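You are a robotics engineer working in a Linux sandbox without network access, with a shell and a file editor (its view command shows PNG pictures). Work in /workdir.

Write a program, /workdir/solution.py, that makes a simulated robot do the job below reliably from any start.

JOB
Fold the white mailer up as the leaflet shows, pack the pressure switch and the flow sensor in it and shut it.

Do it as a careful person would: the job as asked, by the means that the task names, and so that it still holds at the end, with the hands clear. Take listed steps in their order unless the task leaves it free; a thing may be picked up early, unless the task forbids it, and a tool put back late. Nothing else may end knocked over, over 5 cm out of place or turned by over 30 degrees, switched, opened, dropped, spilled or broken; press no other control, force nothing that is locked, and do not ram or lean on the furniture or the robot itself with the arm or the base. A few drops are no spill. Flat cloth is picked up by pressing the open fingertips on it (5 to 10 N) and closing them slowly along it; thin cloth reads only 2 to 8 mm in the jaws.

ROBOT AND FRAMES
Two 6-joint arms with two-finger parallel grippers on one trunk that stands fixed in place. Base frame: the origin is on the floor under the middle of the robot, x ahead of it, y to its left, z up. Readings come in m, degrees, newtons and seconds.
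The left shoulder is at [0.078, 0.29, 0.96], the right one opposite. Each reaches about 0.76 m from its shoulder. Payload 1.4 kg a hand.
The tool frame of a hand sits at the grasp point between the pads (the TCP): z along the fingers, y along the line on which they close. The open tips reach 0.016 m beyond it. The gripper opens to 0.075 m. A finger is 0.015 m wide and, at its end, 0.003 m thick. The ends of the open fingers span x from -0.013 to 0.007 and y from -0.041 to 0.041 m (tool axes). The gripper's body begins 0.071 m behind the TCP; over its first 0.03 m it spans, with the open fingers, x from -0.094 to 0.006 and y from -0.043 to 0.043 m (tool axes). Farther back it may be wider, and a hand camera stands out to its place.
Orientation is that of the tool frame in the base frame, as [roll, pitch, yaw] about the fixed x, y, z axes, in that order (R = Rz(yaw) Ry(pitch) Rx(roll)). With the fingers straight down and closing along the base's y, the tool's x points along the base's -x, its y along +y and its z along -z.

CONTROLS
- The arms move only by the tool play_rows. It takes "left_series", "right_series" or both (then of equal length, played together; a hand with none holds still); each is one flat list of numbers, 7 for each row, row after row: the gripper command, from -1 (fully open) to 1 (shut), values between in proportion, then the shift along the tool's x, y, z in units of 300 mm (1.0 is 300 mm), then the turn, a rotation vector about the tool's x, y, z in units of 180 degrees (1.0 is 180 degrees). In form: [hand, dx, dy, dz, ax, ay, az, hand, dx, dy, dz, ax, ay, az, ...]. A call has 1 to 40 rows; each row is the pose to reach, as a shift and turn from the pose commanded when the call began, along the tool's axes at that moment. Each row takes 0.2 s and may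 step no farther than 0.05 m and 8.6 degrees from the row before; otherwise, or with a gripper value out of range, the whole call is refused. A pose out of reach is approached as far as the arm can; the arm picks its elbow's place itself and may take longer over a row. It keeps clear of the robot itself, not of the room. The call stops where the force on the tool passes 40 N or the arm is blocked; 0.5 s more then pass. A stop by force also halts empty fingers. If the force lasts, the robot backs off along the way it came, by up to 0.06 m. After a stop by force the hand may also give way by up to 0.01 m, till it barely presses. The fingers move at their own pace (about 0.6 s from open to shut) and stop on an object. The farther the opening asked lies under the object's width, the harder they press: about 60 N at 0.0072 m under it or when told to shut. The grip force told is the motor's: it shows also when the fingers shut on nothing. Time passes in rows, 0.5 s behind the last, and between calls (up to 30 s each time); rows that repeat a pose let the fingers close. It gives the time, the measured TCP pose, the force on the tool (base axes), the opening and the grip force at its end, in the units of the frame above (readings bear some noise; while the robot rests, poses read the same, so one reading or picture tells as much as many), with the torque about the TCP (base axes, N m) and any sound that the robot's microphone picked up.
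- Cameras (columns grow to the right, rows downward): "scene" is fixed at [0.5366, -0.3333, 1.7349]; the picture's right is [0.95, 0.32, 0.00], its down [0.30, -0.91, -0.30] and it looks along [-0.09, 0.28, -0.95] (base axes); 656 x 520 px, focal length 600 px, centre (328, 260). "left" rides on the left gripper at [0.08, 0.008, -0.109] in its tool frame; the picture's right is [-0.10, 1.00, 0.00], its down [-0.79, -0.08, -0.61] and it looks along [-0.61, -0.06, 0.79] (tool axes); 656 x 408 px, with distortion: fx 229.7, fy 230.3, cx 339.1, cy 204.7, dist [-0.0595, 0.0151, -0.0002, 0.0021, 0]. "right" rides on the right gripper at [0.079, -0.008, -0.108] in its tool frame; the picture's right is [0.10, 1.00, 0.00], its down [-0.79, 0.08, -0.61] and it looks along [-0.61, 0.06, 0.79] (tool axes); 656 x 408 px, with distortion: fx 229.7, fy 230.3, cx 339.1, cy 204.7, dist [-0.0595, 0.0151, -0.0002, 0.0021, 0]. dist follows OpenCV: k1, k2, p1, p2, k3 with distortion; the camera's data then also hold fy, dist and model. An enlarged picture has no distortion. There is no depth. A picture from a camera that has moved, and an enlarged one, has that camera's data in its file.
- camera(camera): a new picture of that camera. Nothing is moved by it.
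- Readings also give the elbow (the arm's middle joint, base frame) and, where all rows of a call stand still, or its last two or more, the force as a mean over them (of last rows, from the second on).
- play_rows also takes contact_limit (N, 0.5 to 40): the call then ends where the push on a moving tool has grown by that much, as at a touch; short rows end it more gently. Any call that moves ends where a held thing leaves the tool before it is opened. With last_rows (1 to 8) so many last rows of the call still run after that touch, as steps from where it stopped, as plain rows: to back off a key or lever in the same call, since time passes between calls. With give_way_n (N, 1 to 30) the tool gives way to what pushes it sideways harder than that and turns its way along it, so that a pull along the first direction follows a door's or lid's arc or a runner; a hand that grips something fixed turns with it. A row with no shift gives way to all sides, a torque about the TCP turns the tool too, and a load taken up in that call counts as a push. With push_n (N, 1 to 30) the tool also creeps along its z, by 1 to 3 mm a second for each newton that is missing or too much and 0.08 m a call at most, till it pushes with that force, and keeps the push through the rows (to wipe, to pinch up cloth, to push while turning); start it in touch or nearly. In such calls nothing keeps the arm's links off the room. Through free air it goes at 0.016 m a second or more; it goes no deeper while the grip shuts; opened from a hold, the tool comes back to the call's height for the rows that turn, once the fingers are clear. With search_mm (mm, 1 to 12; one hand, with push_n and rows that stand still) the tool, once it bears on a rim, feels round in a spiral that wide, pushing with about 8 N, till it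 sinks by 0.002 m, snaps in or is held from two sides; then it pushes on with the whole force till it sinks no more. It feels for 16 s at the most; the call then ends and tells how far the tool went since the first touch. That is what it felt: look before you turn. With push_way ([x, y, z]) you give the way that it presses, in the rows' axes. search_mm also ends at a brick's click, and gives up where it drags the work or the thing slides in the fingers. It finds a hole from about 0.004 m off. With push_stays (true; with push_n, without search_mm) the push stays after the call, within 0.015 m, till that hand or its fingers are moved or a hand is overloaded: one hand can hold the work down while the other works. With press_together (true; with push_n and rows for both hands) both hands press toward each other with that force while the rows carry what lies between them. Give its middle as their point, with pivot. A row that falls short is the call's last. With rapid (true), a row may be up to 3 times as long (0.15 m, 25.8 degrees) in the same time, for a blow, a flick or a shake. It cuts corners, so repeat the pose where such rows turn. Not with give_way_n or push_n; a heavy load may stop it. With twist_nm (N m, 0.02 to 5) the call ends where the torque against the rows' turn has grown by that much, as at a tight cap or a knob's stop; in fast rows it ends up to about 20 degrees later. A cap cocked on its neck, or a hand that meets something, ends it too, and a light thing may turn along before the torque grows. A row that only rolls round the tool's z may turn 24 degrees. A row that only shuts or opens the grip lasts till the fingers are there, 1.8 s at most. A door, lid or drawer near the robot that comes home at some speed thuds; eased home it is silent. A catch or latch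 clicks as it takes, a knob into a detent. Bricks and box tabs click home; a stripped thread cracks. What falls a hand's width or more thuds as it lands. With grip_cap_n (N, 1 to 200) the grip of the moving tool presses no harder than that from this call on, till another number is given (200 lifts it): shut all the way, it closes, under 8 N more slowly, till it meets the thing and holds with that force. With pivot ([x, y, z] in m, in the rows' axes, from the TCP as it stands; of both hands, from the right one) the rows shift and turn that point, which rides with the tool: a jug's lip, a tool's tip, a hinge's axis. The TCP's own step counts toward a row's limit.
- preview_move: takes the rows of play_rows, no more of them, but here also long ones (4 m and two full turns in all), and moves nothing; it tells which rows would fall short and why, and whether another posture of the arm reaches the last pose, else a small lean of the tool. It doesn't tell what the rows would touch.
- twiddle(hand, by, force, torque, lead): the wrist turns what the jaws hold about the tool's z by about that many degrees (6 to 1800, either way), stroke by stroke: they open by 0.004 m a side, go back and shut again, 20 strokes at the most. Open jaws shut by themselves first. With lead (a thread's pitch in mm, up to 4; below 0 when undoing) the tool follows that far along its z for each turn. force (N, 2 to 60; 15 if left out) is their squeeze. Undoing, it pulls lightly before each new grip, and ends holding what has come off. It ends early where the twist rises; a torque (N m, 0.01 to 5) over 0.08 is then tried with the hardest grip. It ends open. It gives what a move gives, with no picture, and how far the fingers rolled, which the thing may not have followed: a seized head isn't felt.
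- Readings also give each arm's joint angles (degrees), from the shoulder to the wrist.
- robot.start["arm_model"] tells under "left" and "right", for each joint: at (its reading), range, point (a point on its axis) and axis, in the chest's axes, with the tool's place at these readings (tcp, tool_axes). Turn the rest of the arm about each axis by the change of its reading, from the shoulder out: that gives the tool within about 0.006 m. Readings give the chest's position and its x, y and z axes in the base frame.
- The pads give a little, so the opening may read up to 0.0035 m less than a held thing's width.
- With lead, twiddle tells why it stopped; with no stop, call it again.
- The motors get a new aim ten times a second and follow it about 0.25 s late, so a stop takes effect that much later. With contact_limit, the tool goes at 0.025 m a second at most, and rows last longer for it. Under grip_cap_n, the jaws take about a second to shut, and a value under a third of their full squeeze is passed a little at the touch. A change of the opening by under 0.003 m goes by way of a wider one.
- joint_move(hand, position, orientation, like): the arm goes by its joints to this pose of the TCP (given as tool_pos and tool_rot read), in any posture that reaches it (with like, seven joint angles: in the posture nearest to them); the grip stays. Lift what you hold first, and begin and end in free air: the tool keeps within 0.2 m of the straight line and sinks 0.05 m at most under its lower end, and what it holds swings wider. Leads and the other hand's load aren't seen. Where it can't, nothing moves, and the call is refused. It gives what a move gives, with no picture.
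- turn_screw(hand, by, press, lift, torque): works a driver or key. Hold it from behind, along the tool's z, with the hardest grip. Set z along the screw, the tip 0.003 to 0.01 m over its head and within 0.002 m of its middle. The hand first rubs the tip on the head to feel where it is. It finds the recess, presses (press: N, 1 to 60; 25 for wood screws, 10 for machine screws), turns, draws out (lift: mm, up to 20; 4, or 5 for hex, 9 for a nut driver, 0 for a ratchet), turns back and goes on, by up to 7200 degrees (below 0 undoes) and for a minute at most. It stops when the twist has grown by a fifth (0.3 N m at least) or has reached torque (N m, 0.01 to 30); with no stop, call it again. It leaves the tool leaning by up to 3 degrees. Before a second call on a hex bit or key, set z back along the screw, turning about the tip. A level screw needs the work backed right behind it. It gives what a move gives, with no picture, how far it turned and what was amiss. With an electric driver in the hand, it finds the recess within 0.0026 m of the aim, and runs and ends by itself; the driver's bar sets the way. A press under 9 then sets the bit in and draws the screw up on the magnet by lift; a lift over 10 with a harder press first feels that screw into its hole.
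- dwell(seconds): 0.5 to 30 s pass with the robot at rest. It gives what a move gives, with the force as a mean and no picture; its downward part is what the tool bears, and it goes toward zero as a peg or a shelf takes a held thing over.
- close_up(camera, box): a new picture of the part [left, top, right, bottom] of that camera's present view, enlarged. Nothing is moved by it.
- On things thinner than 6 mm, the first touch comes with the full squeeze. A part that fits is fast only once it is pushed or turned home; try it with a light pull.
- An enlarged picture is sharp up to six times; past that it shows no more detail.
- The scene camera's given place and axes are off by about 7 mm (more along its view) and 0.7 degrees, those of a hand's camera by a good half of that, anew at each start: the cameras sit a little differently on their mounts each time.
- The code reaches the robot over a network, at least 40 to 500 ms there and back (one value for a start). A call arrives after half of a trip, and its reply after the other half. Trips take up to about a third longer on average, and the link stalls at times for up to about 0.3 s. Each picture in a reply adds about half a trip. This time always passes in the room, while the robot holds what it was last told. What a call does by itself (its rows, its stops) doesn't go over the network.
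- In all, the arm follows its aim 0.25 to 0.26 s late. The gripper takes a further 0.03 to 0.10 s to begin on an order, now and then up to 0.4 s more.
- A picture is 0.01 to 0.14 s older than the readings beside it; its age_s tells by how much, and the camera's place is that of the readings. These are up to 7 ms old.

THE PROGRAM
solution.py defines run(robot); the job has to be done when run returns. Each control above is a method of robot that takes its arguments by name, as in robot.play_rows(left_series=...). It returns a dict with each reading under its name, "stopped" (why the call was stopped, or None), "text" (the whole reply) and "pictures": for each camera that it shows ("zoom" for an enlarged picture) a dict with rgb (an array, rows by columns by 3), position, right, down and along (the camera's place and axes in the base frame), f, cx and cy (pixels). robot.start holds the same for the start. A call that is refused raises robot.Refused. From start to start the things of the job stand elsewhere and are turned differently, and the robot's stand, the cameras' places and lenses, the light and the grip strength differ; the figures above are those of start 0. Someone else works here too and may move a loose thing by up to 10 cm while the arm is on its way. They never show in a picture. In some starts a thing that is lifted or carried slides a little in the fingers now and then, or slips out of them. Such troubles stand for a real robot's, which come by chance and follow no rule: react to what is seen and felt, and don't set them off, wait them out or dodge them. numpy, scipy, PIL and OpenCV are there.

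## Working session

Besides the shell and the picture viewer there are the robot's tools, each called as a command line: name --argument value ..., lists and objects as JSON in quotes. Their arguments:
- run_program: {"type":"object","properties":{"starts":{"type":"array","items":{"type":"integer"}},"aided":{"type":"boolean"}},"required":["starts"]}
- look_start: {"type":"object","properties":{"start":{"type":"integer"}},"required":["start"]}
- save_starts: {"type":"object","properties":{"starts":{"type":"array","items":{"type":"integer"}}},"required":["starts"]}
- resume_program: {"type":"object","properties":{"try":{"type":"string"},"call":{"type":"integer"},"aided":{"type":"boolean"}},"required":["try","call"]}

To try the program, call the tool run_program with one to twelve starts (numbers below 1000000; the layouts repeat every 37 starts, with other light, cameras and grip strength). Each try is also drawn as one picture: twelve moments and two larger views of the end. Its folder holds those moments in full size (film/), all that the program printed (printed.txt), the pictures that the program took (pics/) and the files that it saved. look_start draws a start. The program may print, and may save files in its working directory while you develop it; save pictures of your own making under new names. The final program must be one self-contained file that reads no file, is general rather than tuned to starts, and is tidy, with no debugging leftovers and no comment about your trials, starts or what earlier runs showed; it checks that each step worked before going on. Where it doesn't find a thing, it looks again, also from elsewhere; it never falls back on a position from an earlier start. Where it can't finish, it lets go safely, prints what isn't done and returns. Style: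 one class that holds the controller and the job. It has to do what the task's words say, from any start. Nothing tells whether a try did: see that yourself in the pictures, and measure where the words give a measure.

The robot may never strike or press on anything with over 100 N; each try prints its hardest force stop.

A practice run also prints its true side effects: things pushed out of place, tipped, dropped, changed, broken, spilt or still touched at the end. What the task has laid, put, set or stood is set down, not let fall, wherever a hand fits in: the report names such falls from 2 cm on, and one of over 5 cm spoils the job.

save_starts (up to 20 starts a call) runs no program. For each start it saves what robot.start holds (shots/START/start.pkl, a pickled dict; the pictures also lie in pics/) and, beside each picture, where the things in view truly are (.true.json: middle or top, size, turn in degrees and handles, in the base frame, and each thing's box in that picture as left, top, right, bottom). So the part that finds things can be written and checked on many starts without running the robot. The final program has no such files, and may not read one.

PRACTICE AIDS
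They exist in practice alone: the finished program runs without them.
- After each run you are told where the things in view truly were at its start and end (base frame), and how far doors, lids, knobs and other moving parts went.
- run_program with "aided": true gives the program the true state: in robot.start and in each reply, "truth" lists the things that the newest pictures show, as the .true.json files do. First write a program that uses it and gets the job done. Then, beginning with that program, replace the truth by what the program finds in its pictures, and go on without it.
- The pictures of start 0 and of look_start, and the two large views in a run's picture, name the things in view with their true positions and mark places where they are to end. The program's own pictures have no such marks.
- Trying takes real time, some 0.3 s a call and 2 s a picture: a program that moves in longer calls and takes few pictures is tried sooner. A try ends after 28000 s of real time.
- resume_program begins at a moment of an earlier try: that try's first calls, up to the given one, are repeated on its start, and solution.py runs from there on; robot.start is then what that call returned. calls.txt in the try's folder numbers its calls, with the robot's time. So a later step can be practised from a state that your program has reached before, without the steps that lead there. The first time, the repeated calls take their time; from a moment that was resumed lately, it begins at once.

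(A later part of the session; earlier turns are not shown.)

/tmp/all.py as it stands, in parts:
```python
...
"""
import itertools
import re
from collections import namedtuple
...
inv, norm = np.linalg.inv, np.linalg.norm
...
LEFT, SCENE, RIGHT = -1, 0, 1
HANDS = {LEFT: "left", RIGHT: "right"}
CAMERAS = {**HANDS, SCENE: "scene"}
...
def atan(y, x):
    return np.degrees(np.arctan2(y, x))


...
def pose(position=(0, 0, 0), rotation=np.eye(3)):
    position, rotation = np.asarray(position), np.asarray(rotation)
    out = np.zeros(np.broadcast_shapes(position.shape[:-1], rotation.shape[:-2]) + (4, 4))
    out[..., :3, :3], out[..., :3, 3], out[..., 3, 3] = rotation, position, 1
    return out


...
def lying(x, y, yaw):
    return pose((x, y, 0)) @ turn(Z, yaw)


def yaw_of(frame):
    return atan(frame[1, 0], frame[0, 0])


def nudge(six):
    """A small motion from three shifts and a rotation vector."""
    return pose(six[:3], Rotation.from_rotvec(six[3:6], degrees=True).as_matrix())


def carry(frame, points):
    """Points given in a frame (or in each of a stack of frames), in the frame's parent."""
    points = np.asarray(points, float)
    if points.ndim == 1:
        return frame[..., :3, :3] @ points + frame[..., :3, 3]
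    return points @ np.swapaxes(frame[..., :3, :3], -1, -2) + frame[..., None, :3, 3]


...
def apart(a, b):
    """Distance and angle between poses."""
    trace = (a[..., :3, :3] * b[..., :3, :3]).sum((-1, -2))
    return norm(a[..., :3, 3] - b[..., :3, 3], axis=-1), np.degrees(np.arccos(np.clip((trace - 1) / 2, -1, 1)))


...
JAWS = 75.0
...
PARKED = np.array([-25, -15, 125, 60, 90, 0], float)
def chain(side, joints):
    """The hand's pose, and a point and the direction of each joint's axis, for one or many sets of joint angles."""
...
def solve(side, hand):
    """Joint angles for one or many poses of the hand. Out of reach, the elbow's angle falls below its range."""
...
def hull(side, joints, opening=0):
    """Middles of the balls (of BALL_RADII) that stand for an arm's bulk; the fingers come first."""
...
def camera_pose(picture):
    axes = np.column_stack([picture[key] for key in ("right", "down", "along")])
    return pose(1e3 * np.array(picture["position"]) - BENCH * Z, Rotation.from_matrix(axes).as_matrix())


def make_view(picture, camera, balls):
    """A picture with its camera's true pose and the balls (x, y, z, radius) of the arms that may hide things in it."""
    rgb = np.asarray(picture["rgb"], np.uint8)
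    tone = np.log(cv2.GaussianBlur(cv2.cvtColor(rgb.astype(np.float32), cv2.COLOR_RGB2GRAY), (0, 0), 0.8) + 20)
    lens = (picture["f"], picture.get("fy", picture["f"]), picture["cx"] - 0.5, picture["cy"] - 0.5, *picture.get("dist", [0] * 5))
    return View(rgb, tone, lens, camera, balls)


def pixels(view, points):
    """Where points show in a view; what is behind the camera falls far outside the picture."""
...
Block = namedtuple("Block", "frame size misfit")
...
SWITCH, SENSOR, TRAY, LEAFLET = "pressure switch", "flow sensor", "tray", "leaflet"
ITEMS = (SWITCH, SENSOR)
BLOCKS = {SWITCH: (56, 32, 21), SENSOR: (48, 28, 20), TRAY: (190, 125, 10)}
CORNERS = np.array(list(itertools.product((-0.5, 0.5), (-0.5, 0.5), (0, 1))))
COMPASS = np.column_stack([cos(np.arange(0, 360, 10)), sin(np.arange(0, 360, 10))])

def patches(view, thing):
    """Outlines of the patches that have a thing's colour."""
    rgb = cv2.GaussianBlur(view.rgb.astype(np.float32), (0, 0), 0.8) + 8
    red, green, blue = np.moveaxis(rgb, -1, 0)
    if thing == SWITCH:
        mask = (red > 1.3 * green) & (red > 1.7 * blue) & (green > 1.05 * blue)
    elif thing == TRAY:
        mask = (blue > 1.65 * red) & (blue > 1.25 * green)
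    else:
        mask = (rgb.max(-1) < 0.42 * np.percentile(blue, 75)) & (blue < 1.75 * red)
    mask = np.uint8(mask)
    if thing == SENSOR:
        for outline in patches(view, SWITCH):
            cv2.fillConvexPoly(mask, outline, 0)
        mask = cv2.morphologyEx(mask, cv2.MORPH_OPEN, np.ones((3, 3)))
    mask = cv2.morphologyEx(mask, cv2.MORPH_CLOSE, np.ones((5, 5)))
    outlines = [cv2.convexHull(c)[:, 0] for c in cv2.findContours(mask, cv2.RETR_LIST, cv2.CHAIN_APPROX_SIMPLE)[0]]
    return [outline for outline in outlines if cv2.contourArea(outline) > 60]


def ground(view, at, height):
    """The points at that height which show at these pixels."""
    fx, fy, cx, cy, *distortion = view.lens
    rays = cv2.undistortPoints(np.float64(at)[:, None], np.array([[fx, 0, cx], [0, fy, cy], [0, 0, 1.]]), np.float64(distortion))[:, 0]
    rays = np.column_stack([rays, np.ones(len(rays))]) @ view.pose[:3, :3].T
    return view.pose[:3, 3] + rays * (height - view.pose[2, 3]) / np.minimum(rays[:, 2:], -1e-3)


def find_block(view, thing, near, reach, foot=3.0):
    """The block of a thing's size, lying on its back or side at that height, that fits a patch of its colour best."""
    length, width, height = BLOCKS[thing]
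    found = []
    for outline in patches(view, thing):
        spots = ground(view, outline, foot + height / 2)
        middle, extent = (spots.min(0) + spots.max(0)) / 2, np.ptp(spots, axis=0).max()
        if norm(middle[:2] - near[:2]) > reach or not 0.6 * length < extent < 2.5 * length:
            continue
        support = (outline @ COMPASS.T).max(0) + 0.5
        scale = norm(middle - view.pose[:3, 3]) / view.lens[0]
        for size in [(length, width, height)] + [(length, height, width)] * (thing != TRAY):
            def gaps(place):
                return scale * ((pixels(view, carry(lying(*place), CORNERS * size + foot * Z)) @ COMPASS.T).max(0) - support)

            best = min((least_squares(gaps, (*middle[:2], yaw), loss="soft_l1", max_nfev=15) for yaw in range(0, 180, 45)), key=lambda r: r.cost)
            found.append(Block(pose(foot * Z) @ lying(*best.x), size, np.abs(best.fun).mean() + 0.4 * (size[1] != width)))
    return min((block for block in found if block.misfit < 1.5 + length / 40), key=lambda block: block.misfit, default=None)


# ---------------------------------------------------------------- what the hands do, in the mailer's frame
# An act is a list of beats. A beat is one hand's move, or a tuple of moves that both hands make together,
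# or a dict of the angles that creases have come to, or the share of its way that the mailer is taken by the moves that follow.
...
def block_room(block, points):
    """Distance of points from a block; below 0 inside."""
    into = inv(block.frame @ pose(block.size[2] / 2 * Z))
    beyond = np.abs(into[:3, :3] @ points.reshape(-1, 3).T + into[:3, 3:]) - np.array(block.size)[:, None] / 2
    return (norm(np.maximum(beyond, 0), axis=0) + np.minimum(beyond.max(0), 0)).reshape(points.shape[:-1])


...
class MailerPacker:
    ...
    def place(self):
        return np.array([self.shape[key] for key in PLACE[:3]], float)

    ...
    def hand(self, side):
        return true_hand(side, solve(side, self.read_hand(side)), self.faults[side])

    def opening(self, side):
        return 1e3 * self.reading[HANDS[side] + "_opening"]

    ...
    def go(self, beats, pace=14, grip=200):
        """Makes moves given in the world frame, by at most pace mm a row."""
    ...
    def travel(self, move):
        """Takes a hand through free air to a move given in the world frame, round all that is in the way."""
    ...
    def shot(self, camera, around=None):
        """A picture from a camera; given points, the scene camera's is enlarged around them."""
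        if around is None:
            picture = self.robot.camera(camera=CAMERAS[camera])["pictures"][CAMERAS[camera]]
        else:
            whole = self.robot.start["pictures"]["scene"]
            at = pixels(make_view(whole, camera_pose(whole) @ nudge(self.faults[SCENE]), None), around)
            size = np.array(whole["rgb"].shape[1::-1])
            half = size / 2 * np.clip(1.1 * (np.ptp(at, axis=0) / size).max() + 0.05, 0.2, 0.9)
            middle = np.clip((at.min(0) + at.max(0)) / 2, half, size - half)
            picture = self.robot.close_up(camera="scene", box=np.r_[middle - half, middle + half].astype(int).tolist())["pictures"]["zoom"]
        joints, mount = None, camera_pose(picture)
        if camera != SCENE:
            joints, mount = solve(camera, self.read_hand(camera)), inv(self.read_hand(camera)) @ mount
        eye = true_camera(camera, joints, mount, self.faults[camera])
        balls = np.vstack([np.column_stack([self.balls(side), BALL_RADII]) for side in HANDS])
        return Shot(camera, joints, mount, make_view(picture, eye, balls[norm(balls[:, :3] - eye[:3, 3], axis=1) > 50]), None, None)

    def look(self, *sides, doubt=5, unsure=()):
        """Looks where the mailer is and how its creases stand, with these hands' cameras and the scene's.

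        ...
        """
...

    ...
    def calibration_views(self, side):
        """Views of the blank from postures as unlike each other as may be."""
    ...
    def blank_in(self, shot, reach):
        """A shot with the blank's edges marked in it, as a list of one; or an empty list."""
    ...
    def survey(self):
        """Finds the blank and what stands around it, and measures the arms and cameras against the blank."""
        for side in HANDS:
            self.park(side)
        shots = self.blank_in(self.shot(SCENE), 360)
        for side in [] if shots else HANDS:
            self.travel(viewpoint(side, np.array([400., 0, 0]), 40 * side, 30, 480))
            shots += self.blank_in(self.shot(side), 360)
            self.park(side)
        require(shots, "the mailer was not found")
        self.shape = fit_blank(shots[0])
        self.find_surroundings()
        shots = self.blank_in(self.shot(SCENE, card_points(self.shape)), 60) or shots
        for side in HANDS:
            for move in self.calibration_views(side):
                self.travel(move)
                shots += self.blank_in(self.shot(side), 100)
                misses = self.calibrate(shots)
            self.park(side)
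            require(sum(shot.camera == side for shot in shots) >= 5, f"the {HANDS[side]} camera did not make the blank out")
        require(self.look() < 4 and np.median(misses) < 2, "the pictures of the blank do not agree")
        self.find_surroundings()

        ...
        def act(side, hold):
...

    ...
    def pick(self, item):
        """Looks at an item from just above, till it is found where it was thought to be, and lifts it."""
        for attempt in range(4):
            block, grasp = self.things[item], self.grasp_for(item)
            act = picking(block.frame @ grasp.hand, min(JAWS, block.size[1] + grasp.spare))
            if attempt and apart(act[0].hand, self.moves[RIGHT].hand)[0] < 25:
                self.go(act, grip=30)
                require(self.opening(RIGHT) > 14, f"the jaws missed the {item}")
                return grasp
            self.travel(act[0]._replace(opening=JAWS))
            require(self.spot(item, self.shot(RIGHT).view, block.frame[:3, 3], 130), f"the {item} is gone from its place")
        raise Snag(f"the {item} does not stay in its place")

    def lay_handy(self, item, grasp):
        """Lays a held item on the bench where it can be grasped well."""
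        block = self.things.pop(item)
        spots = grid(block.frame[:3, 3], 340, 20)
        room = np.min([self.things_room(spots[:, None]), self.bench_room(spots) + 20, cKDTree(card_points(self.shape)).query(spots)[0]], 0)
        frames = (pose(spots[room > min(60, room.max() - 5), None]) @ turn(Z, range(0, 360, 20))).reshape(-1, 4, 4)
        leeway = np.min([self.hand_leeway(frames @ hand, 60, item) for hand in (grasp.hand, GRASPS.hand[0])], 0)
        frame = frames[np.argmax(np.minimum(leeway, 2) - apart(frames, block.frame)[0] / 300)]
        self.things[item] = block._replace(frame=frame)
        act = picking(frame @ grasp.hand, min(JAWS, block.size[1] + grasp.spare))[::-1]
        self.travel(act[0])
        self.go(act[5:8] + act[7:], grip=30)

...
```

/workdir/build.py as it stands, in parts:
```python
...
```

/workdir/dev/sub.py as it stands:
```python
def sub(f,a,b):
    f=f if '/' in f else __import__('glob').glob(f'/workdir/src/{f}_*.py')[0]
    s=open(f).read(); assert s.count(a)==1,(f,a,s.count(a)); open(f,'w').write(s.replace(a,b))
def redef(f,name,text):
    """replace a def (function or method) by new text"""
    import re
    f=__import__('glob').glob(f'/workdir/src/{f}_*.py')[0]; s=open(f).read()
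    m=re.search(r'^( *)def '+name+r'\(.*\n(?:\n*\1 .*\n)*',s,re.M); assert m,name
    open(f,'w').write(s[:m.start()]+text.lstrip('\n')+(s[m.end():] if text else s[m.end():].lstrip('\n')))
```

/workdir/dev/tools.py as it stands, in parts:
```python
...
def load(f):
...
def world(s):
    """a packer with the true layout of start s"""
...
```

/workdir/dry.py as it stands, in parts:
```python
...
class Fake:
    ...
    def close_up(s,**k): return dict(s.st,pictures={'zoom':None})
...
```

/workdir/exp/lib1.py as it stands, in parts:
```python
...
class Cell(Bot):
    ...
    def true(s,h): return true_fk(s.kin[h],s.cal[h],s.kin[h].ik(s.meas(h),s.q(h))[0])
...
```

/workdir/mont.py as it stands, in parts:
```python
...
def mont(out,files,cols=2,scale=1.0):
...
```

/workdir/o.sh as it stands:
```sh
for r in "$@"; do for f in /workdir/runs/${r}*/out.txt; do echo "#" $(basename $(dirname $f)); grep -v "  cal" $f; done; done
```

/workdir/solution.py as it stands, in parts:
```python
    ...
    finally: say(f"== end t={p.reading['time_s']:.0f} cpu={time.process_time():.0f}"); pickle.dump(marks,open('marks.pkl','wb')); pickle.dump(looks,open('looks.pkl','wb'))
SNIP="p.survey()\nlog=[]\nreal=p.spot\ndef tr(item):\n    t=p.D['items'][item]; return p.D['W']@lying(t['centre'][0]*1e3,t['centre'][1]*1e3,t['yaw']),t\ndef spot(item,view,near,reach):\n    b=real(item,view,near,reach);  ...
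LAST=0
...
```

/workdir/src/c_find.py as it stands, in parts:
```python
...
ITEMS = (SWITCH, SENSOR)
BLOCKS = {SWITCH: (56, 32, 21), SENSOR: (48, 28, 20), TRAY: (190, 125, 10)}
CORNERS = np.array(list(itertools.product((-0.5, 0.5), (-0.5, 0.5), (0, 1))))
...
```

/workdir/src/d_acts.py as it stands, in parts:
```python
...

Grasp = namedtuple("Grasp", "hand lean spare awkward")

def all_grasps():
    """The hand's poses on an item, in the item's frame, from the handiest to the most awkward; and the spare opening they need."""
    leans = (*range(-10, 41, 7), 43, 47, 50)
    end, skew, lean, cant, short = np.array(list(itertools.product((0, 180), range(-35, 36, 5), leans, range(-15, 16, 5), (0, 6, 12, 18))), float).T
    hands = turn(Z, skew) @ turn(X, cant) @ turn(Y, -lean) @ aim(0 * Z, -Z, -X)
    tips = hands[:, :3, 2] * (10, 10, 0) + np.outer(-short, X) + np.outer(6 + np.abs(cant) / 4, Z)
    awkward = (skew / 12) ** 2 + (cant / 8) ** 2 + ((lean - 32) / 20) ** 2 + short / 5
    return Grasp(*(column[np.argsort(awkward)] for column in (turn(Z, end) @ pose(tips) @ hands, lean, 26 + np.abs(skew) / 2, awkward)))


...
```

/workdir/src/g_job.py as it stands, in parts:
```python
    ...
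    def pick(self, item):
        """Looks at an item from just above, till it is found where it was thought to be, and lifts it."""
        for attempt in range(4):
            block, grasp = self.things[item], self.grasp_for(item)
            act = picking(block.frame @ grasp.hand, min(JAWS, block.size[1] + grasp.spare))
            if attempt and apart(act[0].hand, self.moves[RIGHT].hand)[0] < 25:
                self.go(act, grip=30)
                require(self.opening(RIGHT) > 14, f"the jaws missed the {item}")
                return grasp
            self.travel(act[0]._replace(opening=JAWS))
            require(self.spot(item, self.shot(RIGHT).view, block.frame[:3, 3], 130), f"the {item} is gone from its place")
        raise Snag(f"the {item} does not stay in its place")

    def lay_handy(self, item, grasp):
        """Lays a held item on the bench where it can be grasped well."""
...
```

View /workdir/v/a.png

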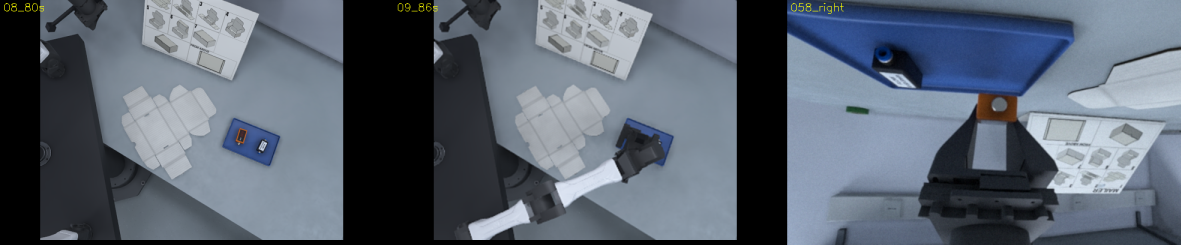

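```bash
cd /workdir && cat > /tmp/e.py <<'E'
exec(open('dev/sub.py').read())
redef('c','patches','''
def patches(view, thing):
    """Outlines of the patches that have a thing's colour."""
    rgb = cv2.GaussianBlur(view.rgb.astype(np.float32), (0, 0), 0.8) + 8
    red, green, blue = np.moveaxis(rgb, -1, 0)
    if thing == SWITCH:
        masks = [(red > 1.3 * green) & (red > 1.4 * blue) & (green > 0.95 * blue)]
    elif thing == TRAY:
        masks = [(blue > 1.65 * red) & (blue > 1.25 * green)]
    else:
        switch = np.zeros(red.shape, np.uint8)
        for outline in patches(view, SWITCH):
            cv2.fillConvexPoly(switch, outline, 1)
        masks = [(rgb.max(-1) < share * np.percentile(blue, 70)) & (switch == 0) for share in (0.3, 0.4, 0.5, 0.6)]
    masks = [cv2.morphologyEx(np.uint8(mask), cv2.MORPH_CLOSE, np.ones((5, 5))) for mask in masks]
    outlines = [cv2.convexHull(c)[:, 0] for mask in masks for c in cv2.findContours(mask, cv2.RETR_EXTERNAL, cv2.CHAIN_APPROX_SIMPLE)[0]]
    return [outline for outline in outlines if cv2.contourArea(outline) > 60]
''')
redef('c','find_block','''
def find_block(view, thing, near, reach, foot=3.0):
    """The block of a thing's size, lying on its back or side at about that height, that fits a patch of its colour best."""
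    length, width, height = BLOCKS[thing]
    found = []
    for outline in patches(view, thing):
        middle = ground(view, (outline.min(0) + outline.max(0))[None] / 2, foot + height / 2)[0]
        scale = norm(middle - view.pose[:3, 3]) / view.lens[0]
        if norm(middle[:2] - near[:2]) > reach or not 0.8 * width < scale * np.ptp(outline, axis=0).max() < 2.5 * length:
            continue
        support = (outline @ COMPASS.T).max(0) + 0.5
        for size in [(length, width, height)] + [(length, height, width)] * (thing != TRAY):
            def frame(place):
                return pose((foot + place[3]) * Z) @ lying(*place[:3])

            def gaps(place):
                return np.r_[scale * ((pixels(view, carry(frame(place), CORNERS * size)) @ COMPASS.T).max(0) - support), 0.6 * place[3]]

            best = min((least_squares(gaps, (*middle[:2], yaw, 0), loss="soft_l1", max_nfev=15) for yaw in range(0, 180, 45)), key=lambda r: r.cost)
            found.append(Block(frame(best.x), size, np.abs(best.fun).mean() + 0.4 * (size[1] != width)))
    return min((block for block in found if block.misfit < 1.5 + length / 40), key=lambda block: block.misfit, default=None)
''')
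sub('f','''        """A picture from a camera; given points, the scene camera's is enlarged around them."""''','''        """A picture from a camera; given points, it is enlarged around them."""''')
sub('f','''            whole = self.robot.start["pictures"]["scene"]
            at = pixels(make_view(whole, camera_pose(whole) @ nudge(self.faults[SCENE]), None), around)
            size = np.array(whole["rgb"].shape[1::-1])
''','''            scene = self.robot.start["pictures"]["scene"]
            whole = make_view(scene, camera_pose(scene) @ nudge(self.faults[SCENE]), None) if camera == SCENE else self.shot(camera).view
            at, size = pixels(whole, around), np.array(whole.tone.shape[::-1])
''')
sub('f','''self.robot.close_up(camera="scene",''','''self.robot.close_up(camera=CAMERAS[camera],''')
sub('f','''                self.travel(move)
                shots += self.blank_in(self.shot(side), 100)
''','''                with contextlib.suppress(Snag):
                    self.travel(move)
                shots += self.blank_in(self.shot(side), 100)
''')
sub('a','import itertools\n','import contextlib\nimport itertools\n')
redef('g','spot','''
    def spot(self, item, camera, reach):
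        """Seeks an item with a camera, within reach of where it was last seen; notes where it is and tells whether it was found."""
        near = self.things.get(item, self.things[TRAY]).frame[:3, 3] * (1, 1, 0)
        roughly = find_block(self.shot(camera).view, item, near, reach)
        for guess in ([roughly.frame[:3, 3] * (1, 1, 0)] if roughly else []) + [near]:
            foot = 4.0 if block_room(self.things[TRAY], guess) < 5 else 0.0
            block = find_block(self.shot(camera, guess + CORNERS * (75, 75, 25)).view, item, guess, 70, foot)
            if block:
                self.things[item] = block
                return True
        return False
''')
sub('g','self.spot(item, self.shot(RIGHT).view, block.frame[:3, 3], 130)','self.spot(item, RIGHT, 130)')
sub('g','self.go(act, grip=30)','self.go(act)')
sub('g','self.go(act[5:8] + act[7:], grip=30)','self.go(act[3:8] + act[7:])')
E
python3 /tmp/e.py; cat > /tmp/s2.py <<'E'
exec(open('/workdir/dev/tools.py').read())
E={k:[] for k in ITEMS}; t0=time.time()
for s in range(37):
    pic=load(f'shots/{s}/pics/000_scene.png'); v=make_view(pic,camera_pose(pic),None); L=world(s).L; r={}
    T={t['name']:t for t in json.load(open(f'shots/{s}/pics/000_scene.true.json'))['things']}
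    tray=find_block(v,TRAY,np.array([400,0]),700,0)
    if not tray: print(s,'no tray')
    for k in ITEMS:
        x,y,w=L[k.split()[1]]; b=find_block(v,k,np.array([450,-100]),600,4)
        if not b: print(s,k,'none',k in T); continue
        e=(*(b.frame[:2,3]-(x,y)),(yaw_of(b.frame)-w+90)%180-90,b.misfit); E[k].append(e)
        if norm(e[:2])>35 or abs(e[2])>15 or b.size!=BLOCKS[k]: print(s,k,np.array(e),b.size,k in T)
for k in E: print(k,np.median(np.abs(E[k]),0))
print(time.time()-t0)
E
python3 /tmp/s2.py
```

```text
0 pressure switch [ 8.8 -7.8 -0.4  1.3] (56, 21, 32) True
0 flow sensor [ 2.4 -8.7 -1.7  1.6] (48, 20, 28) True
4 flow sensor [ -5.6 -16.8   4.1   1.1] (48, 20, 28) True
5 flow sensor [ 3.6 10.6  0.9  0.9] (48, 20, 28) True
6 flow sensor [-11.3  -7.6  -0.3   1.4] (48, 20, 28) True
7 flow sensor [14.8  2.3  0.6  1.3] (48, 20, 28) True
8 pressure switch [22.   4.8 -1.8  1.5] (56, 21, 32) True
15 pressure switch [-33.2  33.3  -0.    1.1] (56, 32, 21) True
17 no tray
17 pressure switch none True
17 flow sensor [ 133.9 -343.8   12.3    2.5] (48, 28, 20) True
18 pressure switch [-1.4  5.9 -3.1  1.7] (56, 21, 32) True
18 flow sensor [-4.8 11.9 -2.9  1.6] (48, 20, 28) True
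20 pressure switch [-24.6  -6.6   2.4   1.5] (56, 21, 32) True
21 pressure switch [-5.4 50.3 -0.2  0.8] (56, 32, 21) True
21 flow sensor [-9.6 37.   0.3  0.8] (48, 28, 20) True
22 pressure switch none True
22 flow sensor [274.1 343.8 -16.7   2.2] (48, 20, 28) True
24 pressure switch [ 7.4 -2.1  1.   1.3] (56, 21, 32) True
24 flow sensor [4.6 1.3 2.6 1.2] (48, 20, 28) True
26 pressure switch [-14.   38.1  -4.2   1.7] (56, 32, 21) True
27 flow sensor none True
31 pressure switch [  0.4 -12.8   3.3   1.5] (56, 21, 32) True
33 pressure switch [-18.6  -5.5  -6.6   1.8] (56, 21, 32) True
35 pressure switch [-12.2   6.9   1.2   1.2] (56, 21, 32) True
35 flow sensor [-9.5  3.6  1.3  2.1] (48, 20, 28) True
36 pressure switch [17.7 -0.5 -1.9  2.6] (56, 21, 32) True
pressure switch [9.2 6.6 1.  1.5]
flow sensor [8.8 8.9 1.5 1.1]
30.89531707763672
```

```bash
cd /workdir && cat > /tmp/s2.py <<'E'
exec(open('/workdir/dev/tools.py').read())
fs=[sorted(glob.glob(f'runs/{r}/pics/*zoom*.png'))[-1] for r in('090_start14','090_start36')]
for r in sorted(glob.glob('runs/06*')): fs+=sorted(glob.glob(r+'/pics/05[0-4]_zoom.png'))[-1:]
for f in fs[:8]:
    pic=load(f); v=make_view(pic,camera_pose(pic),None); t=f[5:16]
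    for k in ITEMS:
        b=find_block(v,k,np.array([600,-100]),600,4)
        if not b: t+=' none'; continue
        best=None
        for o in patches(v,k):
            sup=(o@COMPASS.T).max(0)+.5; sc=norm(b.frame[:3,3]-v.pose[:3,3])/v.lens[0]
            g=lambda x:sc*((pixels(v,carry(pose(4*Z)@lying(*x[:3]),(CORNERS*(x[3]-2*x[5],x[4]-2*x[5],BLOCKS[k][2]-2*x[5])+x[5]*Z)))@COMPASS.T).max(0)-sup)+x[5]
            r=least_squares(g,(*b.frame[:2,3],yaw_of(b.frame),*BLOCKS[k][:2],2))
            if norm(r.x[:2]-b.frame[:2,3])<8: t+=' '+str(np.r_[r.x[3:],abs(r.fun).mean()].round(1))
        t+=' |'
    print(t)
E
python3 /tmp/s2.py
```

```text
090_start14 [55.  31.4  1.6  0.2] | [54.  23.3 11.6  2.6] [49.2 28.4  2.7  0.1] [59.2 33.7 12.5  0.5] [63.7 35.  15.5  0.4] |
090_start36 [55.3 31.2  1.8  0.2] | [55.1 24.  11.2  1.8] [52.7 27.2  3.6  0.9] [59.9 33.2  9.   1.1] [67.4 30.9 15.5  0.8] |
063_start14 [55.  31.4  1.6  0.2] | [54.  23.3 11.6  2.6] [49.2 28.4  2.7  0.1] [59.2 33.7 12.5  0.5] [63.7 35.  15.5  0.4] |
063_start28 | [58.6 28.6  5.7  0.4] [64.2 30.6  7.1  0.5] [66.7 32.   7.5  0.5] |
064_start28 | [58.6 28.6  5.7  0.4] [64.1 30.5  7.1  0.5] [66.7 32.   7.5  0.5] |
064_start3/ none none
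064_start9/ [56.4 31.7  3.1  0.2] | [54.9 22.3 11.2  2.4] [51.9 28.4  4.7  0.3] [56.  29.3  6.5  0.3] [64.9 33.5 16.1  0.6] |
066_start28 | [60.  29.   6.4  0.4] [64.2 30.4  7.2  0.5] |
```

```bash
cd /workdir && cat > /tmp/s2.py <<'E'
exec(open('/workdir/dev/tools.py').read())
fs=[sorted(glob.glob(f'runs/{r}/pics/*zoom*.png'))[-1] for r in('090_start14','090_start36')]
for r in ('063_start28','064_start9'): fs+=sorted(glob.glob('runs/'+r+'/pics/05[0-4]_zoom.png'))[-1:]
ims=[]
for f in fs:
    pic=load(f); v=make_view(pic,camera_pose(pic),None); b=find_block(v,SENSOR,np.array([600,-100]),600,4); c=pixels(v,carry(b.frame,10*Z))
    ims.append(cv2.resize(cv2.getRectSubPix(v.rgb[:,:,::-1].copy(),(170,170),tuple(c)),None,fx=1.6,fy=1.6))
ims.append(cv2.resize(cv2.imread(fs[2]),(272,272)))
mont('v/a.png',ims,5)
E
python3 /tmp/s2.py
```

```text
(no output)
```

View /workdir/v/a.png

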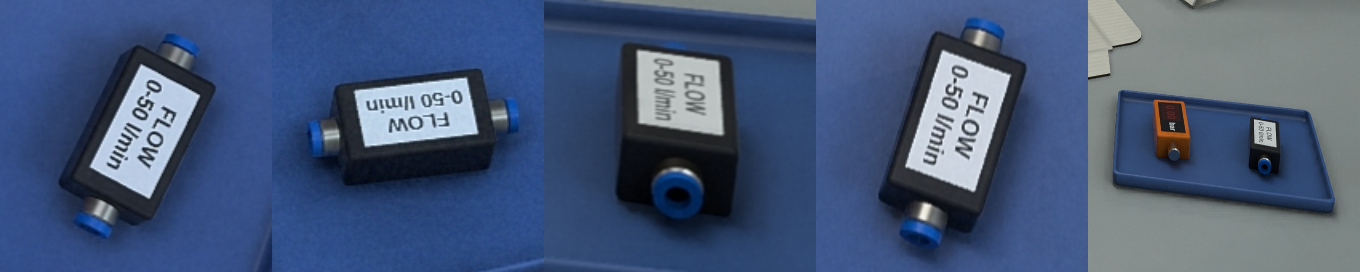

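```bash
cd /workdir && cat > /tmp/e.py <<'E'
exec(open('dev/sub.py').read())
sub('c','(0.3, 0.4, 0.5, 0.6)','(0.25, 0.31, 0.37, 0.44, 0.55)')
sub('c','0.6 * place[3]]','[0.5 * place[3]] * 4]')
sub('c','0.4 * (size[1] != width)','0.9 * (size[1] != width)')
sub('c','SWITCH: (56, 32, 21), SENSOR: (48, 28, 20)','SWITCH: (54, 30.5, 20.5), SENSOR: (48, 27, 19.5)')
s=open('src/g_job.py').read().replace('min(JAWS, block.size[1] + grasp.spare)','grasp.opening'); open('src/g_job.py','w').write(s)
sub('d','hand lean spare awkward','hand lean opening awkward')
sub('d','26 + np.abs(skew) / 2','57 + np.abs(skew) / 2')
sub('d','from the handiest to the most awkward; and the spare opening they need."""','from the handiest to the most awkward."""')
E
python3 /tmp/e.py; cat > x.py <<'E'
if not p.things: p.survey(); p.look()
real=p.spot
def tr(item):
    t=p.D['items'][item]; return p.D['W']@lying(t['centre'][0]*1e3,t['centre'][1]*1e3,t['yaw']),t
def spot(item,cam,reach):
    ok=real(item,cam,reach); T,t=tr(item)
    if ok: b=p.things[item]; E=inv(T)@b.frame; say(p.D['n'],' spot',item[-6:],cam,E[:3,3].round(),round((yaw_of(E)+90)%180-90),b.size[1],'%.1f'%b.misfit)
    else: say(p.D['n'],' spot none',item)
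    return ok
p.spot=spot
def rep(item,w):
    p.shot(RIGHT); T,t=tr(item); H=inv(T)@p.hand(RIGHT); say(p.D['n'],w,'o%.1f'%p.opening(RIGHT),'tilt',t['tilt'],'z',t['centre'][2],'tip',H[:3,3].round(),'skew %.0f'%((atan(H[1,1],H[0,1]))%180-90))
for item in ITEMS: p.spot(item,SCENE,200)
for item in sorted(ITEMS,key=lambda k:norm(p.things[k].frame[:2,3]-(60,-300))):
    try:
        g=p.pick(item); rep(item,'picked awk %.1f lean %d'%(g.awkward,g.lean))
        p.lay_handy(item,g); say('   laid',p.things[item].frame[:2,3].round()); p.spot(item,RIGHT,100)
    except Snag as e: say(p.D['n'],'SNAG',e)
E
python3 build.py x.py
```

```text
(no output)
```

run_program --starts '[21,14,36]' --aided true

```text
start 21: the program ran to its end; ended at 79 s after 32 calls; force stops 0; side effects: none; picture: runs/091_start21/film.png
truly, at the start (base frame, m): white mailer middle [0.272, 0.122, 0.741], turned -20.0 degrees; pressure switch middle [0.673, -0.011, 0.754], turned 109.0 degrees; white mailer inside top [0.273, 0.125, 0.743], turned -20.0 degrees; flow sensor middle [0.586, -0.033, 0.754], turned 99.0 degrees; white mailer back wall middle [0.3, 0.196, 0.741], turned to -0.0 degrees (shut 90.0, open 0.0); white mailer lid middle [0.327, 0.268, 0.741], turned to -0.0 degrees (shut 90.0, open 0.0); white mailer right lid wing middle [0.413, 0.237, 0.741], turned to 0.0 degrees (shut 90.0, open 0.0); white mailer right back ear middle [0.395, 0.159, 0.741], turned to 0.0 degrees (shut 90.0, open 0.0); white mailer left lid wing middle [0.241, 0.301, 0.741], turned to 0.0 degrees (shut 90.0, open 0.0); white mailer tuck flap middle [0.352, 0.337, 0.741], turned to -0.0 degrees (shut 90.0, open 0.0); white mailer left back ear middle [0.203, 0.23, 0.741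], turned to 0.0 degrees (shut 90.0, open 0.0); white mailer right outer wall middle [0.376, 0.083, 0.741], turned to -0.0 degrees (shut 90.0, open 0.0); white mailer left outer wall middle [0.168, 0.16, 0.741], turned to -0.0 degrees (shut 90.0, open 0.0); white mailer right wall top middle [0.405, 0.072, 0.741], turned to -0.0 degrees (shut 90.0, open 0.0); white mailer left wall top middle [0.139, 0.171, 0.741], turned to -0.0 degrees (shut 90.0, open 0.0); white mailer front wall middle [0.244, 0.048, 0.741], turned to 0.0 degrees (shut 90.0, open 0.0)
truly, at the end (base frame, m): white mailer middle [0.272, 0.122, 0.741], turned -20.0 degrees; pressure switch middle [0.673, -0.011, 0.754], turned 109.0 degrees; white mailer inside top [0.273, 0.125, 0.743], turned -20.0 degrees; flow sensor middle [0.586, -0.033, 0.754], turned 99.0 degrees; white mailer front wall middle [0.244, 0.048, 0.741], turned to 0.0 degrees (shut 90.0, open 0.0); white mailer right front ear middle [0.341, 0.013, 0.741], turned to -0.0 degrees (shut 90.0, open 0.0); white mailer right outer wall middle [0.376, 0.083, 0.741], turned to -0.0 degrees (shut 90.0, open 0.0); white mailer right wall top middle [0.405, 0.072, 0.741], turned to -0.0 degrees (shut 90.0, open 0.0); white mailer back wall middle [0.3, 0.196, 0.741], turned to -0.0 degrees (shut 90.0, open 0.0); white mailer right back ear middle [0.395, 0.159, 0.741], turned to 0.0 degrees (shut 90.0, open 0.0); white mailer right inner wall middle [0.433, 0.062, 0.741], turned to -0.0 degrees (shut 90.0, open 0.0); white mailer left front ear middle [0.149, 0.085, 0.741], turned to -0.0 degrees (shut 90.0, open 0.0); white mailer left outer wall middle [0.168, 0.16, 0.741], turned to -0.0 degrees (shut 90.0, open 0.0); white mailer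 left back ear middle [0.203, 0.23, 0.741], turned to 0.0 degrees (shut 90.0, open 0.0); white mailer left wall top middle [0.139, 0.171, 0.741], turned to -0.0 degrees (shut 90.0, open 0.0); white mailer lid middle [0.327, 0.268, 0.741], turned to -0.0 degrees (shut 90.0, open 0.0)
truly, parts that move: white mailer back wall turns from 90 (shut) to 0 (open) degrees: -0 at the start, -0 to -0 on the way, -0 at the end; white mailer lid turns from 90 (shut) to 0 (open) degrees: -0 at the start, -0 to -0 on the way, -0 at the end; white mailer right lid wing turns from 90 (shut) to 0 (open) degrees: 0 at the start, 0 to 0 on the way, 0 at the end; white mailer right back ear turns from 90 (shut) to 0 (open) degrees: 0 at the start, 0 to 0 on the way, 0 at the end; white mailer left lid wing turns from 90 (shut) to 0 (open) degrees: 0 at the start, 0 to 0 on the way, 0 at the end; white mailer tuck flap turns from 90 (shut) to 0 (open) degrees: -0 at the start, -0 to -0 on the way, -0 at the end; white mailer left back ear turns from 90 (shut) to 0 (open) degrees: 0 at the start, 0 to 0 on the way, 0 at the end; white mailer right outer wall turns from 90 (shut) to 0 (open) degrees: -0 at the start, -0 to -0 on the way, -0 at the end

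start 14: the program ran to its end; ended at 106 s after 66 calls; force stops 0; side effects: pressure switch was let fall 3 cm into its place; picture: runs/091_start14/film.png
truly, at the start (base frame, m): white mailer middle [0.365, 0.002, 0.741], turned -73.0 degrees; pressure switch middle [0.685, -0.111, 0.754], turned -123.0 degrees; white mailer inside top [0.369, 0.003, 0.743], turned -73.0 degrees; flow sensor middle [0.755, -0.166, 0.754], turned -133.0 degrees; white mailer left front ear middle [0.26, 0.076, 0.741], turned to -0.0 degrees (shut 90.0, open 0.0); white mailer left outer wall middle [0.332, 0.108, 0.741], turned to -0.0 degrees (shut 90.0, open 0.0); white mailer left wall top middle [0.323, 0.137, 0.741], turned to -0.0 degrees (shut 90.0, open 0.0); white mailer left inner wall middle [0.314, 0.166, 0.741], turned to -0.0 degrees (shut 90.0, open 0.0); white mailer front wall middle [0.29, -0.022, 0.741], turned to 0.0 degrees (shut 90.0, open 0.0); white mailer left back ear middle [0.408, 0.123, 0.741], turned to 0.0 degrees (shut 90.0, open 0.0); white mailer back wall middle [0.441, 0.025, 0.741], turned to -0.0 degrees (shut 90.0, open 0.0); white mailer right front ear middle [0.322, -0.119, 0.741], turned to -0.0 degrees (shut 90.0, open 0.0); white mailer left lid wing middle [0.487, 0.136, 0.741], turned to 0.0 degrees (shut 90.0, open 0.0); white mailer right outer wall middle [0.398, -0.104, 0.741], turned to -0.0 degrees (shut 90.0, open 0.0); white mailer lid middle [0.514, 0.048, 0.741], turned to -0.0 degrees (shut 90.0, open 0.0); white mailer right back ear middle [0.47, -0.073, 0.741], turned to 0.0 degrees (shut 90.0, open 0.0)
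truly, at the end (base frame, m): white mailer middle [0.365, 0.002, 0.741], turned -73.0 degrees; pressure switch middle [0.692, -0.102, 0.754], turned -93.0 degrees; white mailer inside top [0.369, 0.003, 0.743], turned -73.0 degrees; flow sensor middle [0.54, -0.167, 0.75], turned -152.0 degrees; white mailer right inner wall middle [0.416, -0.162, 0.741], turned to -0.0 degrees (shut 90.0, open 0.0); white mailer right wall top middle [0.407, -0.134, 0.741], turned to -0.0 degrees (shut 90.0, open 0.0); white mailer right back ear middle [0.47, -0.073, 0.741], turned to 0.0 degrees (shut 90.0, open 0.0); white mailer right outer wall middle [0.398, -0.104, 0.741], turned to -0.0 degrees (shut 90.0, open 0.0); white mailer right lid wing middle [0.542, -0.039, 0.741], turned to 0.0 degrees (shut 90.0, open 0.0); white mailer right front ear middle [0.322, -0.119, 0.741], turned to -0.0 degrees (shut 90.0, open 0.0); white mailer back wall middle [0.441, 0.025, 0.741], turned to -0.0 degrees (shut 90.0, open 0.0); calibration tray middle [0.725, -0.139, 0.746], turned -128.0 degrees; white mailer lid middle [0.514, 0.048, 0.741], turned to -0.0 degrees (shut 90.0, open 0.0); white mailer tuck flap middle [0.585, 0.07, 0.741], turned to -0.0 degrees (shut 90.0, open 0.0); white mailer front wall middle [0.29, -0.022, 0.741], turned to 0.0 degrees (shut 90.0, open 0.0); white mailer left inner wall middle [0.314, 0.166, 0.741], turned to -0.0 degrees (shut 90.0, open 0.0)
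truly, parts that move: white mailer left front ear turns from 90 (shut) to 0 (open) degrees: -0 at the start, -0 to -0 on the way, -0 at the end; white mailer left outer wall turns from 90 (shut) to 0 (open) degrees: -0 at the start, -0 to -0 on the way, -0 at the end; white mailer left wall top turns from 90 (shut) to 0 (open) degrees: -0 at the start, -0 to -0 on the way, -0 at the end; white mailer left inner wall turns from 90 (shut) to 0 (open) degrees: -0 at the start, -0 to -0 on the way, -0 at the end; white mailer front wall turns from 90 (shut) to 0 (open) degrees: 0 at the start, 0 to 0 on the way, 0 at the end; white mailer left back ear turns from 90 (shut) to 0 (open) degrees: 0 at the start, 0 to 0 on the way, 0 at the end; white mailer back wall turns from 90 (shut) to 0 (open) degrees: -0 at the start, -0 to -0 on the way, -0 at the end; white mailer right front ear turns from 90 (shut) to 0 (open) degrees: -0 at the start, -0 to -0 on the way, -0 at the end

start 36: the program ran to its end; ended at 118 s after 59 calls; force stops 0; side effects: flow sensor was let fall 3 cm into its place; picture: runs/091_start36/film.png
truly, at the start (base frame, m): white mailer middle [0.337, 0.054, 0.741], turned -45.0 degrees; pressure switch middle [0.709, -0.084, 0.754], turned 133.0 degrees; white mailer inside top [0.339, 0.057, 0.743], turned -45.0 degrees; flow sensor middle [0.639, -0.14, 0.754], turned 123.0 degrees; white mailer left outer wall middle [0.258, 0.133, 0.741], turned to -0.0 degrees (shut 90.0, open 0.0); white mailer left back ear middle [0.319, 0.181, 0.741], turned to 0.0 degrees (shut 90.0, open 0.0); white mailer left wall top middle [0.236, 0.155, 0.741], turned to -0.0 degrees (shut 90.0, open 0.0); white mailer back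 wall middle [0.393, 0.11, 0.741], turned to -0.0 degrees (shut 90.0, open 0.0); white mailer left inner wall middle [0.215, 0.176, 0.741], turned to -0.0 degrees (shut 90.0, open 0.0); white mailer left front ear middle [0.209, 0.072, 0.741], turned to -0.0 degrees (shut 90.0, open 0.0); white mailer left lid wing middle [0.383, 0.23, 0.741], turned to 0.0 degrees (shut 90.0, open 0.0); white mailer front wall middle [0.281, -0.001, 0.741], turned to 0.0 degrees (shut 90.0, open 0.0); white mailer lid middle [0.447, 0.165, 0.741], turned to -0.0 degrees (shut 90.0, open 0.0); white mailer right back ear middle [0.464, 0.037, 0.741], turned to 0.0 degrees (shut 90.0, open 0.0); white mailer right outer wall middle [0.415, -0.024, 0.741], turned to -0.0 degrees (shut 90.0, open 0.0); white mailer right front ear middle [0.354, -0.073, 0.741], turned to -0.0 degrees (shut 90.0, open 0.0)
truly, at the end (base frame, m): white mailer middle [0.337, 0.054, 0.741], turned -45.0 degrees; pressure switch middle [0.728, -0.052, 0.754], turned 135.0 degrees; white mailer inside top [0.339, 0.057, 0.743], turned -45.0 degrees; flow sensor middle [0.655, -0.126, 0.754], turned 131.0 degrees; calibration tray middle [0.677, -0.111, 0.746], turned 129.0 degrees; white mailer right inner wall middle [0.458, -0.068, 0.741], turned to -0.0 degrees (shut 90.0, open 0.0); white mailer right lid wing middle [0.513, 0.1, 0.741], turned to 0.0 degrees (shut 90.0, open 0.0); white mailer right back ear middle [0.464, 0.037, 0.741], turned to 0.0 degrees (shut 90.0, open 0.0); white mailer right wall top middle [0.437, -0.046, 0.741], turned to -0.0 degrees (shut 90.0, open 0.0); white mailer left lid wing middle [0.383, 0.23, 0.741], turned to 0.0 degrees (shut 90.0, open 0.0); white mailer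 left inner wall middle [0.215, 0.176, 0.741], turned to -0.0 degrees (shut 90.0, open 0.0); white mailer left back ear middle [0.319, 0.181, 0.741], turned to 0.0 degrees (shut 90.0, open 0.0); white mailer right outer wall middle [0.415, -0.024, 0.741], turned to -0.0 degrees (shut 90.0, open 0.0); white mailer left wall top middle [0.236, 0.155, 0.741], turned to -0.0 degrees (shut 90.0, open 0.0); white mailer left outer wall middle [0.258, 0.133, 0.741], turned to -0.0 degrees (shut 90.0, open 0.0); white mailer right front ear middle [0.354, -0.073, 0.741], turned to -0.0 degrees (shut 90.0, open 0.0)
truly, parts that move: white mailer left outer wall turns from 90 (shut) to 0 (open) degrees: -0 at the start, -0 to -0 on the way, -0 at the end; white mailer left back ear turns from 90 (shut) to 0 (open) degrees: 0 at the start, 0 to 0 on the way, 0 at the end; white mailer left wall top turns from 90 (shut) to 0 (open) degrees: -0 at the start, -0 to -0 on the way, -0 at the end; white mailer back wall turns from 90 (shut) to 0 (open) degrees: -0 at the start, -0 to -0 on the way, -0 at the end; white mailer left inner wall turns from 90 (shut) to 0 (open) degrees: -0 at the start, -0 to -0 on the way, -0 at the end; white mailer left front ear turns from 90 (shut) to 0 (open) degrees: -0 at the start, -0 to -0 on the way, -0 at the end; white mailer left lid wing turns from 90 (shut) to 0 (open) degrees: 0 at the start, 0 to 0 on the way, 0 at the end; white mailer front wall turns from 90 (shut) to 0 (open) degrees: 0 at the start, 0 to 0 on the way, 0 at the end
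```

```bash
cd /workdir && sh o.sh 091
```

```text
# 091_start14
41 survey: box(0, 0, 0, 0) back? LOOK 0.97/381
44 <module>: back? LOOK 0.97/381
46  spot switch 0 [-4. -0. -0.] 1 30.5 0.4
48  spot sensor 0 [ 2.  0. -0.] 0 27 0.6
52  spot switch 1 [-8.  3.  4.] -1 30.5 0.5
53 SNAG the jaws missed the pressure switch
57  spot sensor 1 [-4.  3.  6.] -1 27 0.9
59 picked awk 7.4 lean 50 o27.5 tilt 12 z 0.792 tip [-6.  4. 57.] skew 1
   laid [ 540. -163.]
66  spot sensor 1 [-3.  1. -2.] 0 27 0.7
== end t=105 cpu=33
# 091_start21
   ! 17 left hand ou row 10 (row 10: the arm would meet the robot's body; short b
32 <module>: L(-116 247 188)+51-4+26 o0.0 F1 R(11 -18 127)-34-158+671 o0.0 F2 box(0, 0, 0, 0) SNAG a place is out of reach
== end t=58 cpu=29
# 091_start36
41 survey: box(0, 0, 0, 0) LOOK 0.93/363
44 <module>: LOOK 0.93/363
46  spot switch 0 [-4. -1.  4.] 0 30.5 0.4
48  spot sensor 0 [2. 0. 4.] 1 27 1.1
52  spot sensor 1 [-5.  1.  2.] -2 27 1.7
54 picked awk 1.9 lean 50 o27.2 tilt 5 z 0.792 tip [-12.   2.  52.] skew -1
54 SNAG a place is out of reach
58  spot switch 1 [-14.  -2.   6.] 0 30.5 0.7
59 SNAG the jaws missed the pressure switch
== end t=118 cpu=33
```

```bash
cd /workdir && cat > /tmp/s2.py <<'E'
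exec(open('/workdir/dev/tools.py').read())
p=world(21); p.chance=np.random.default_rng(0); p.things.pop(SWITCH); p.things.pop(SENSOR)
p.balls=lambda s:hull(s,PARKED)
for s in HANDS:
    for m in p.calibration_views(s): q=solve(s,m.hand); print(s,q.round(),m.hand[:3,3].round(),apart(chain(s,q)[0],m.hand)[0].round())
E
python3 /tmp/s2.py; cat runs/091_start21/calls.txt | tail -16 | tr '\n' ';'; python3 mont.py 3 0.6 $(ls runs/091_start21/film/* | sed -n '7p;10p;12p')
```

```text
-1 [ 32.  -0. 118.  56.  89. -10.] [274. 171. 162.] 0.0
-1 [ -7. -64. 159.  59.  59. -91.] [210. 262. 151.] 0.0
-1 [-25.  22. 114.  71.  48. -69.] [287. 304. 125.] 0.0
-1 [ 67. -58. 159.  50. 112. -40.] [199. 217. 153.] 0.0
-1 [-12. -24. 149.  43.  55.   0.] [228. 229. 141.] 0.0
-1 [31. 38. 76. 82. 87.  5.] [328. 125. 147.] 0.0
-1 [ 81.  14. 109.  72. 123.  40.] [171.  90. 168.] 0.0
-1 [ 19. -60. 154.  59.  88.  90.] [190. 201. 168.] 0.0
1 [61. 30. 84. 44. 85. -2.] [266. 106. 153.] 0.0
1 [ 73.  33.  83.  50. 100. -94.] [266. 130. 151.] 0.0
1 [ 65.  -9. 150.  -8.  86. -47.] [224.   5. 129.] 0.0
1 [ 31.  51.  64.  70.  42. -36.] [355.  19. 128.] 0.0
1 [ 73.  62.  32.  83. 102. -27.] [252. 139. 137.] 0.0
1 [ 44.  10. 124.  11.  64.  23.] [269.  35. 142.] 0.0
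1 [50. 50. 47. 76. 76. 95.] [320. 142. 178.] 0.0
1 [ 68.  -6. 135.  15.  98.  97.] [184.  55. 163.] 0.0
17 38.9 s play_rows;18 39.3 s camera;19 44.4 s play_rows;20 44.9 s camera;21 50.3 s play_rows;22 50.7 s camera;23 54.4 s play_rows;24 58.4 s play_rows;25 58.9 s camera;26 65.0 s camera;27 70.3 s camera;28 71.8 s camera;29 73.5 s camera;30 75.1 s camera;31 76.5 s camera;32 78.4 s camera;
```

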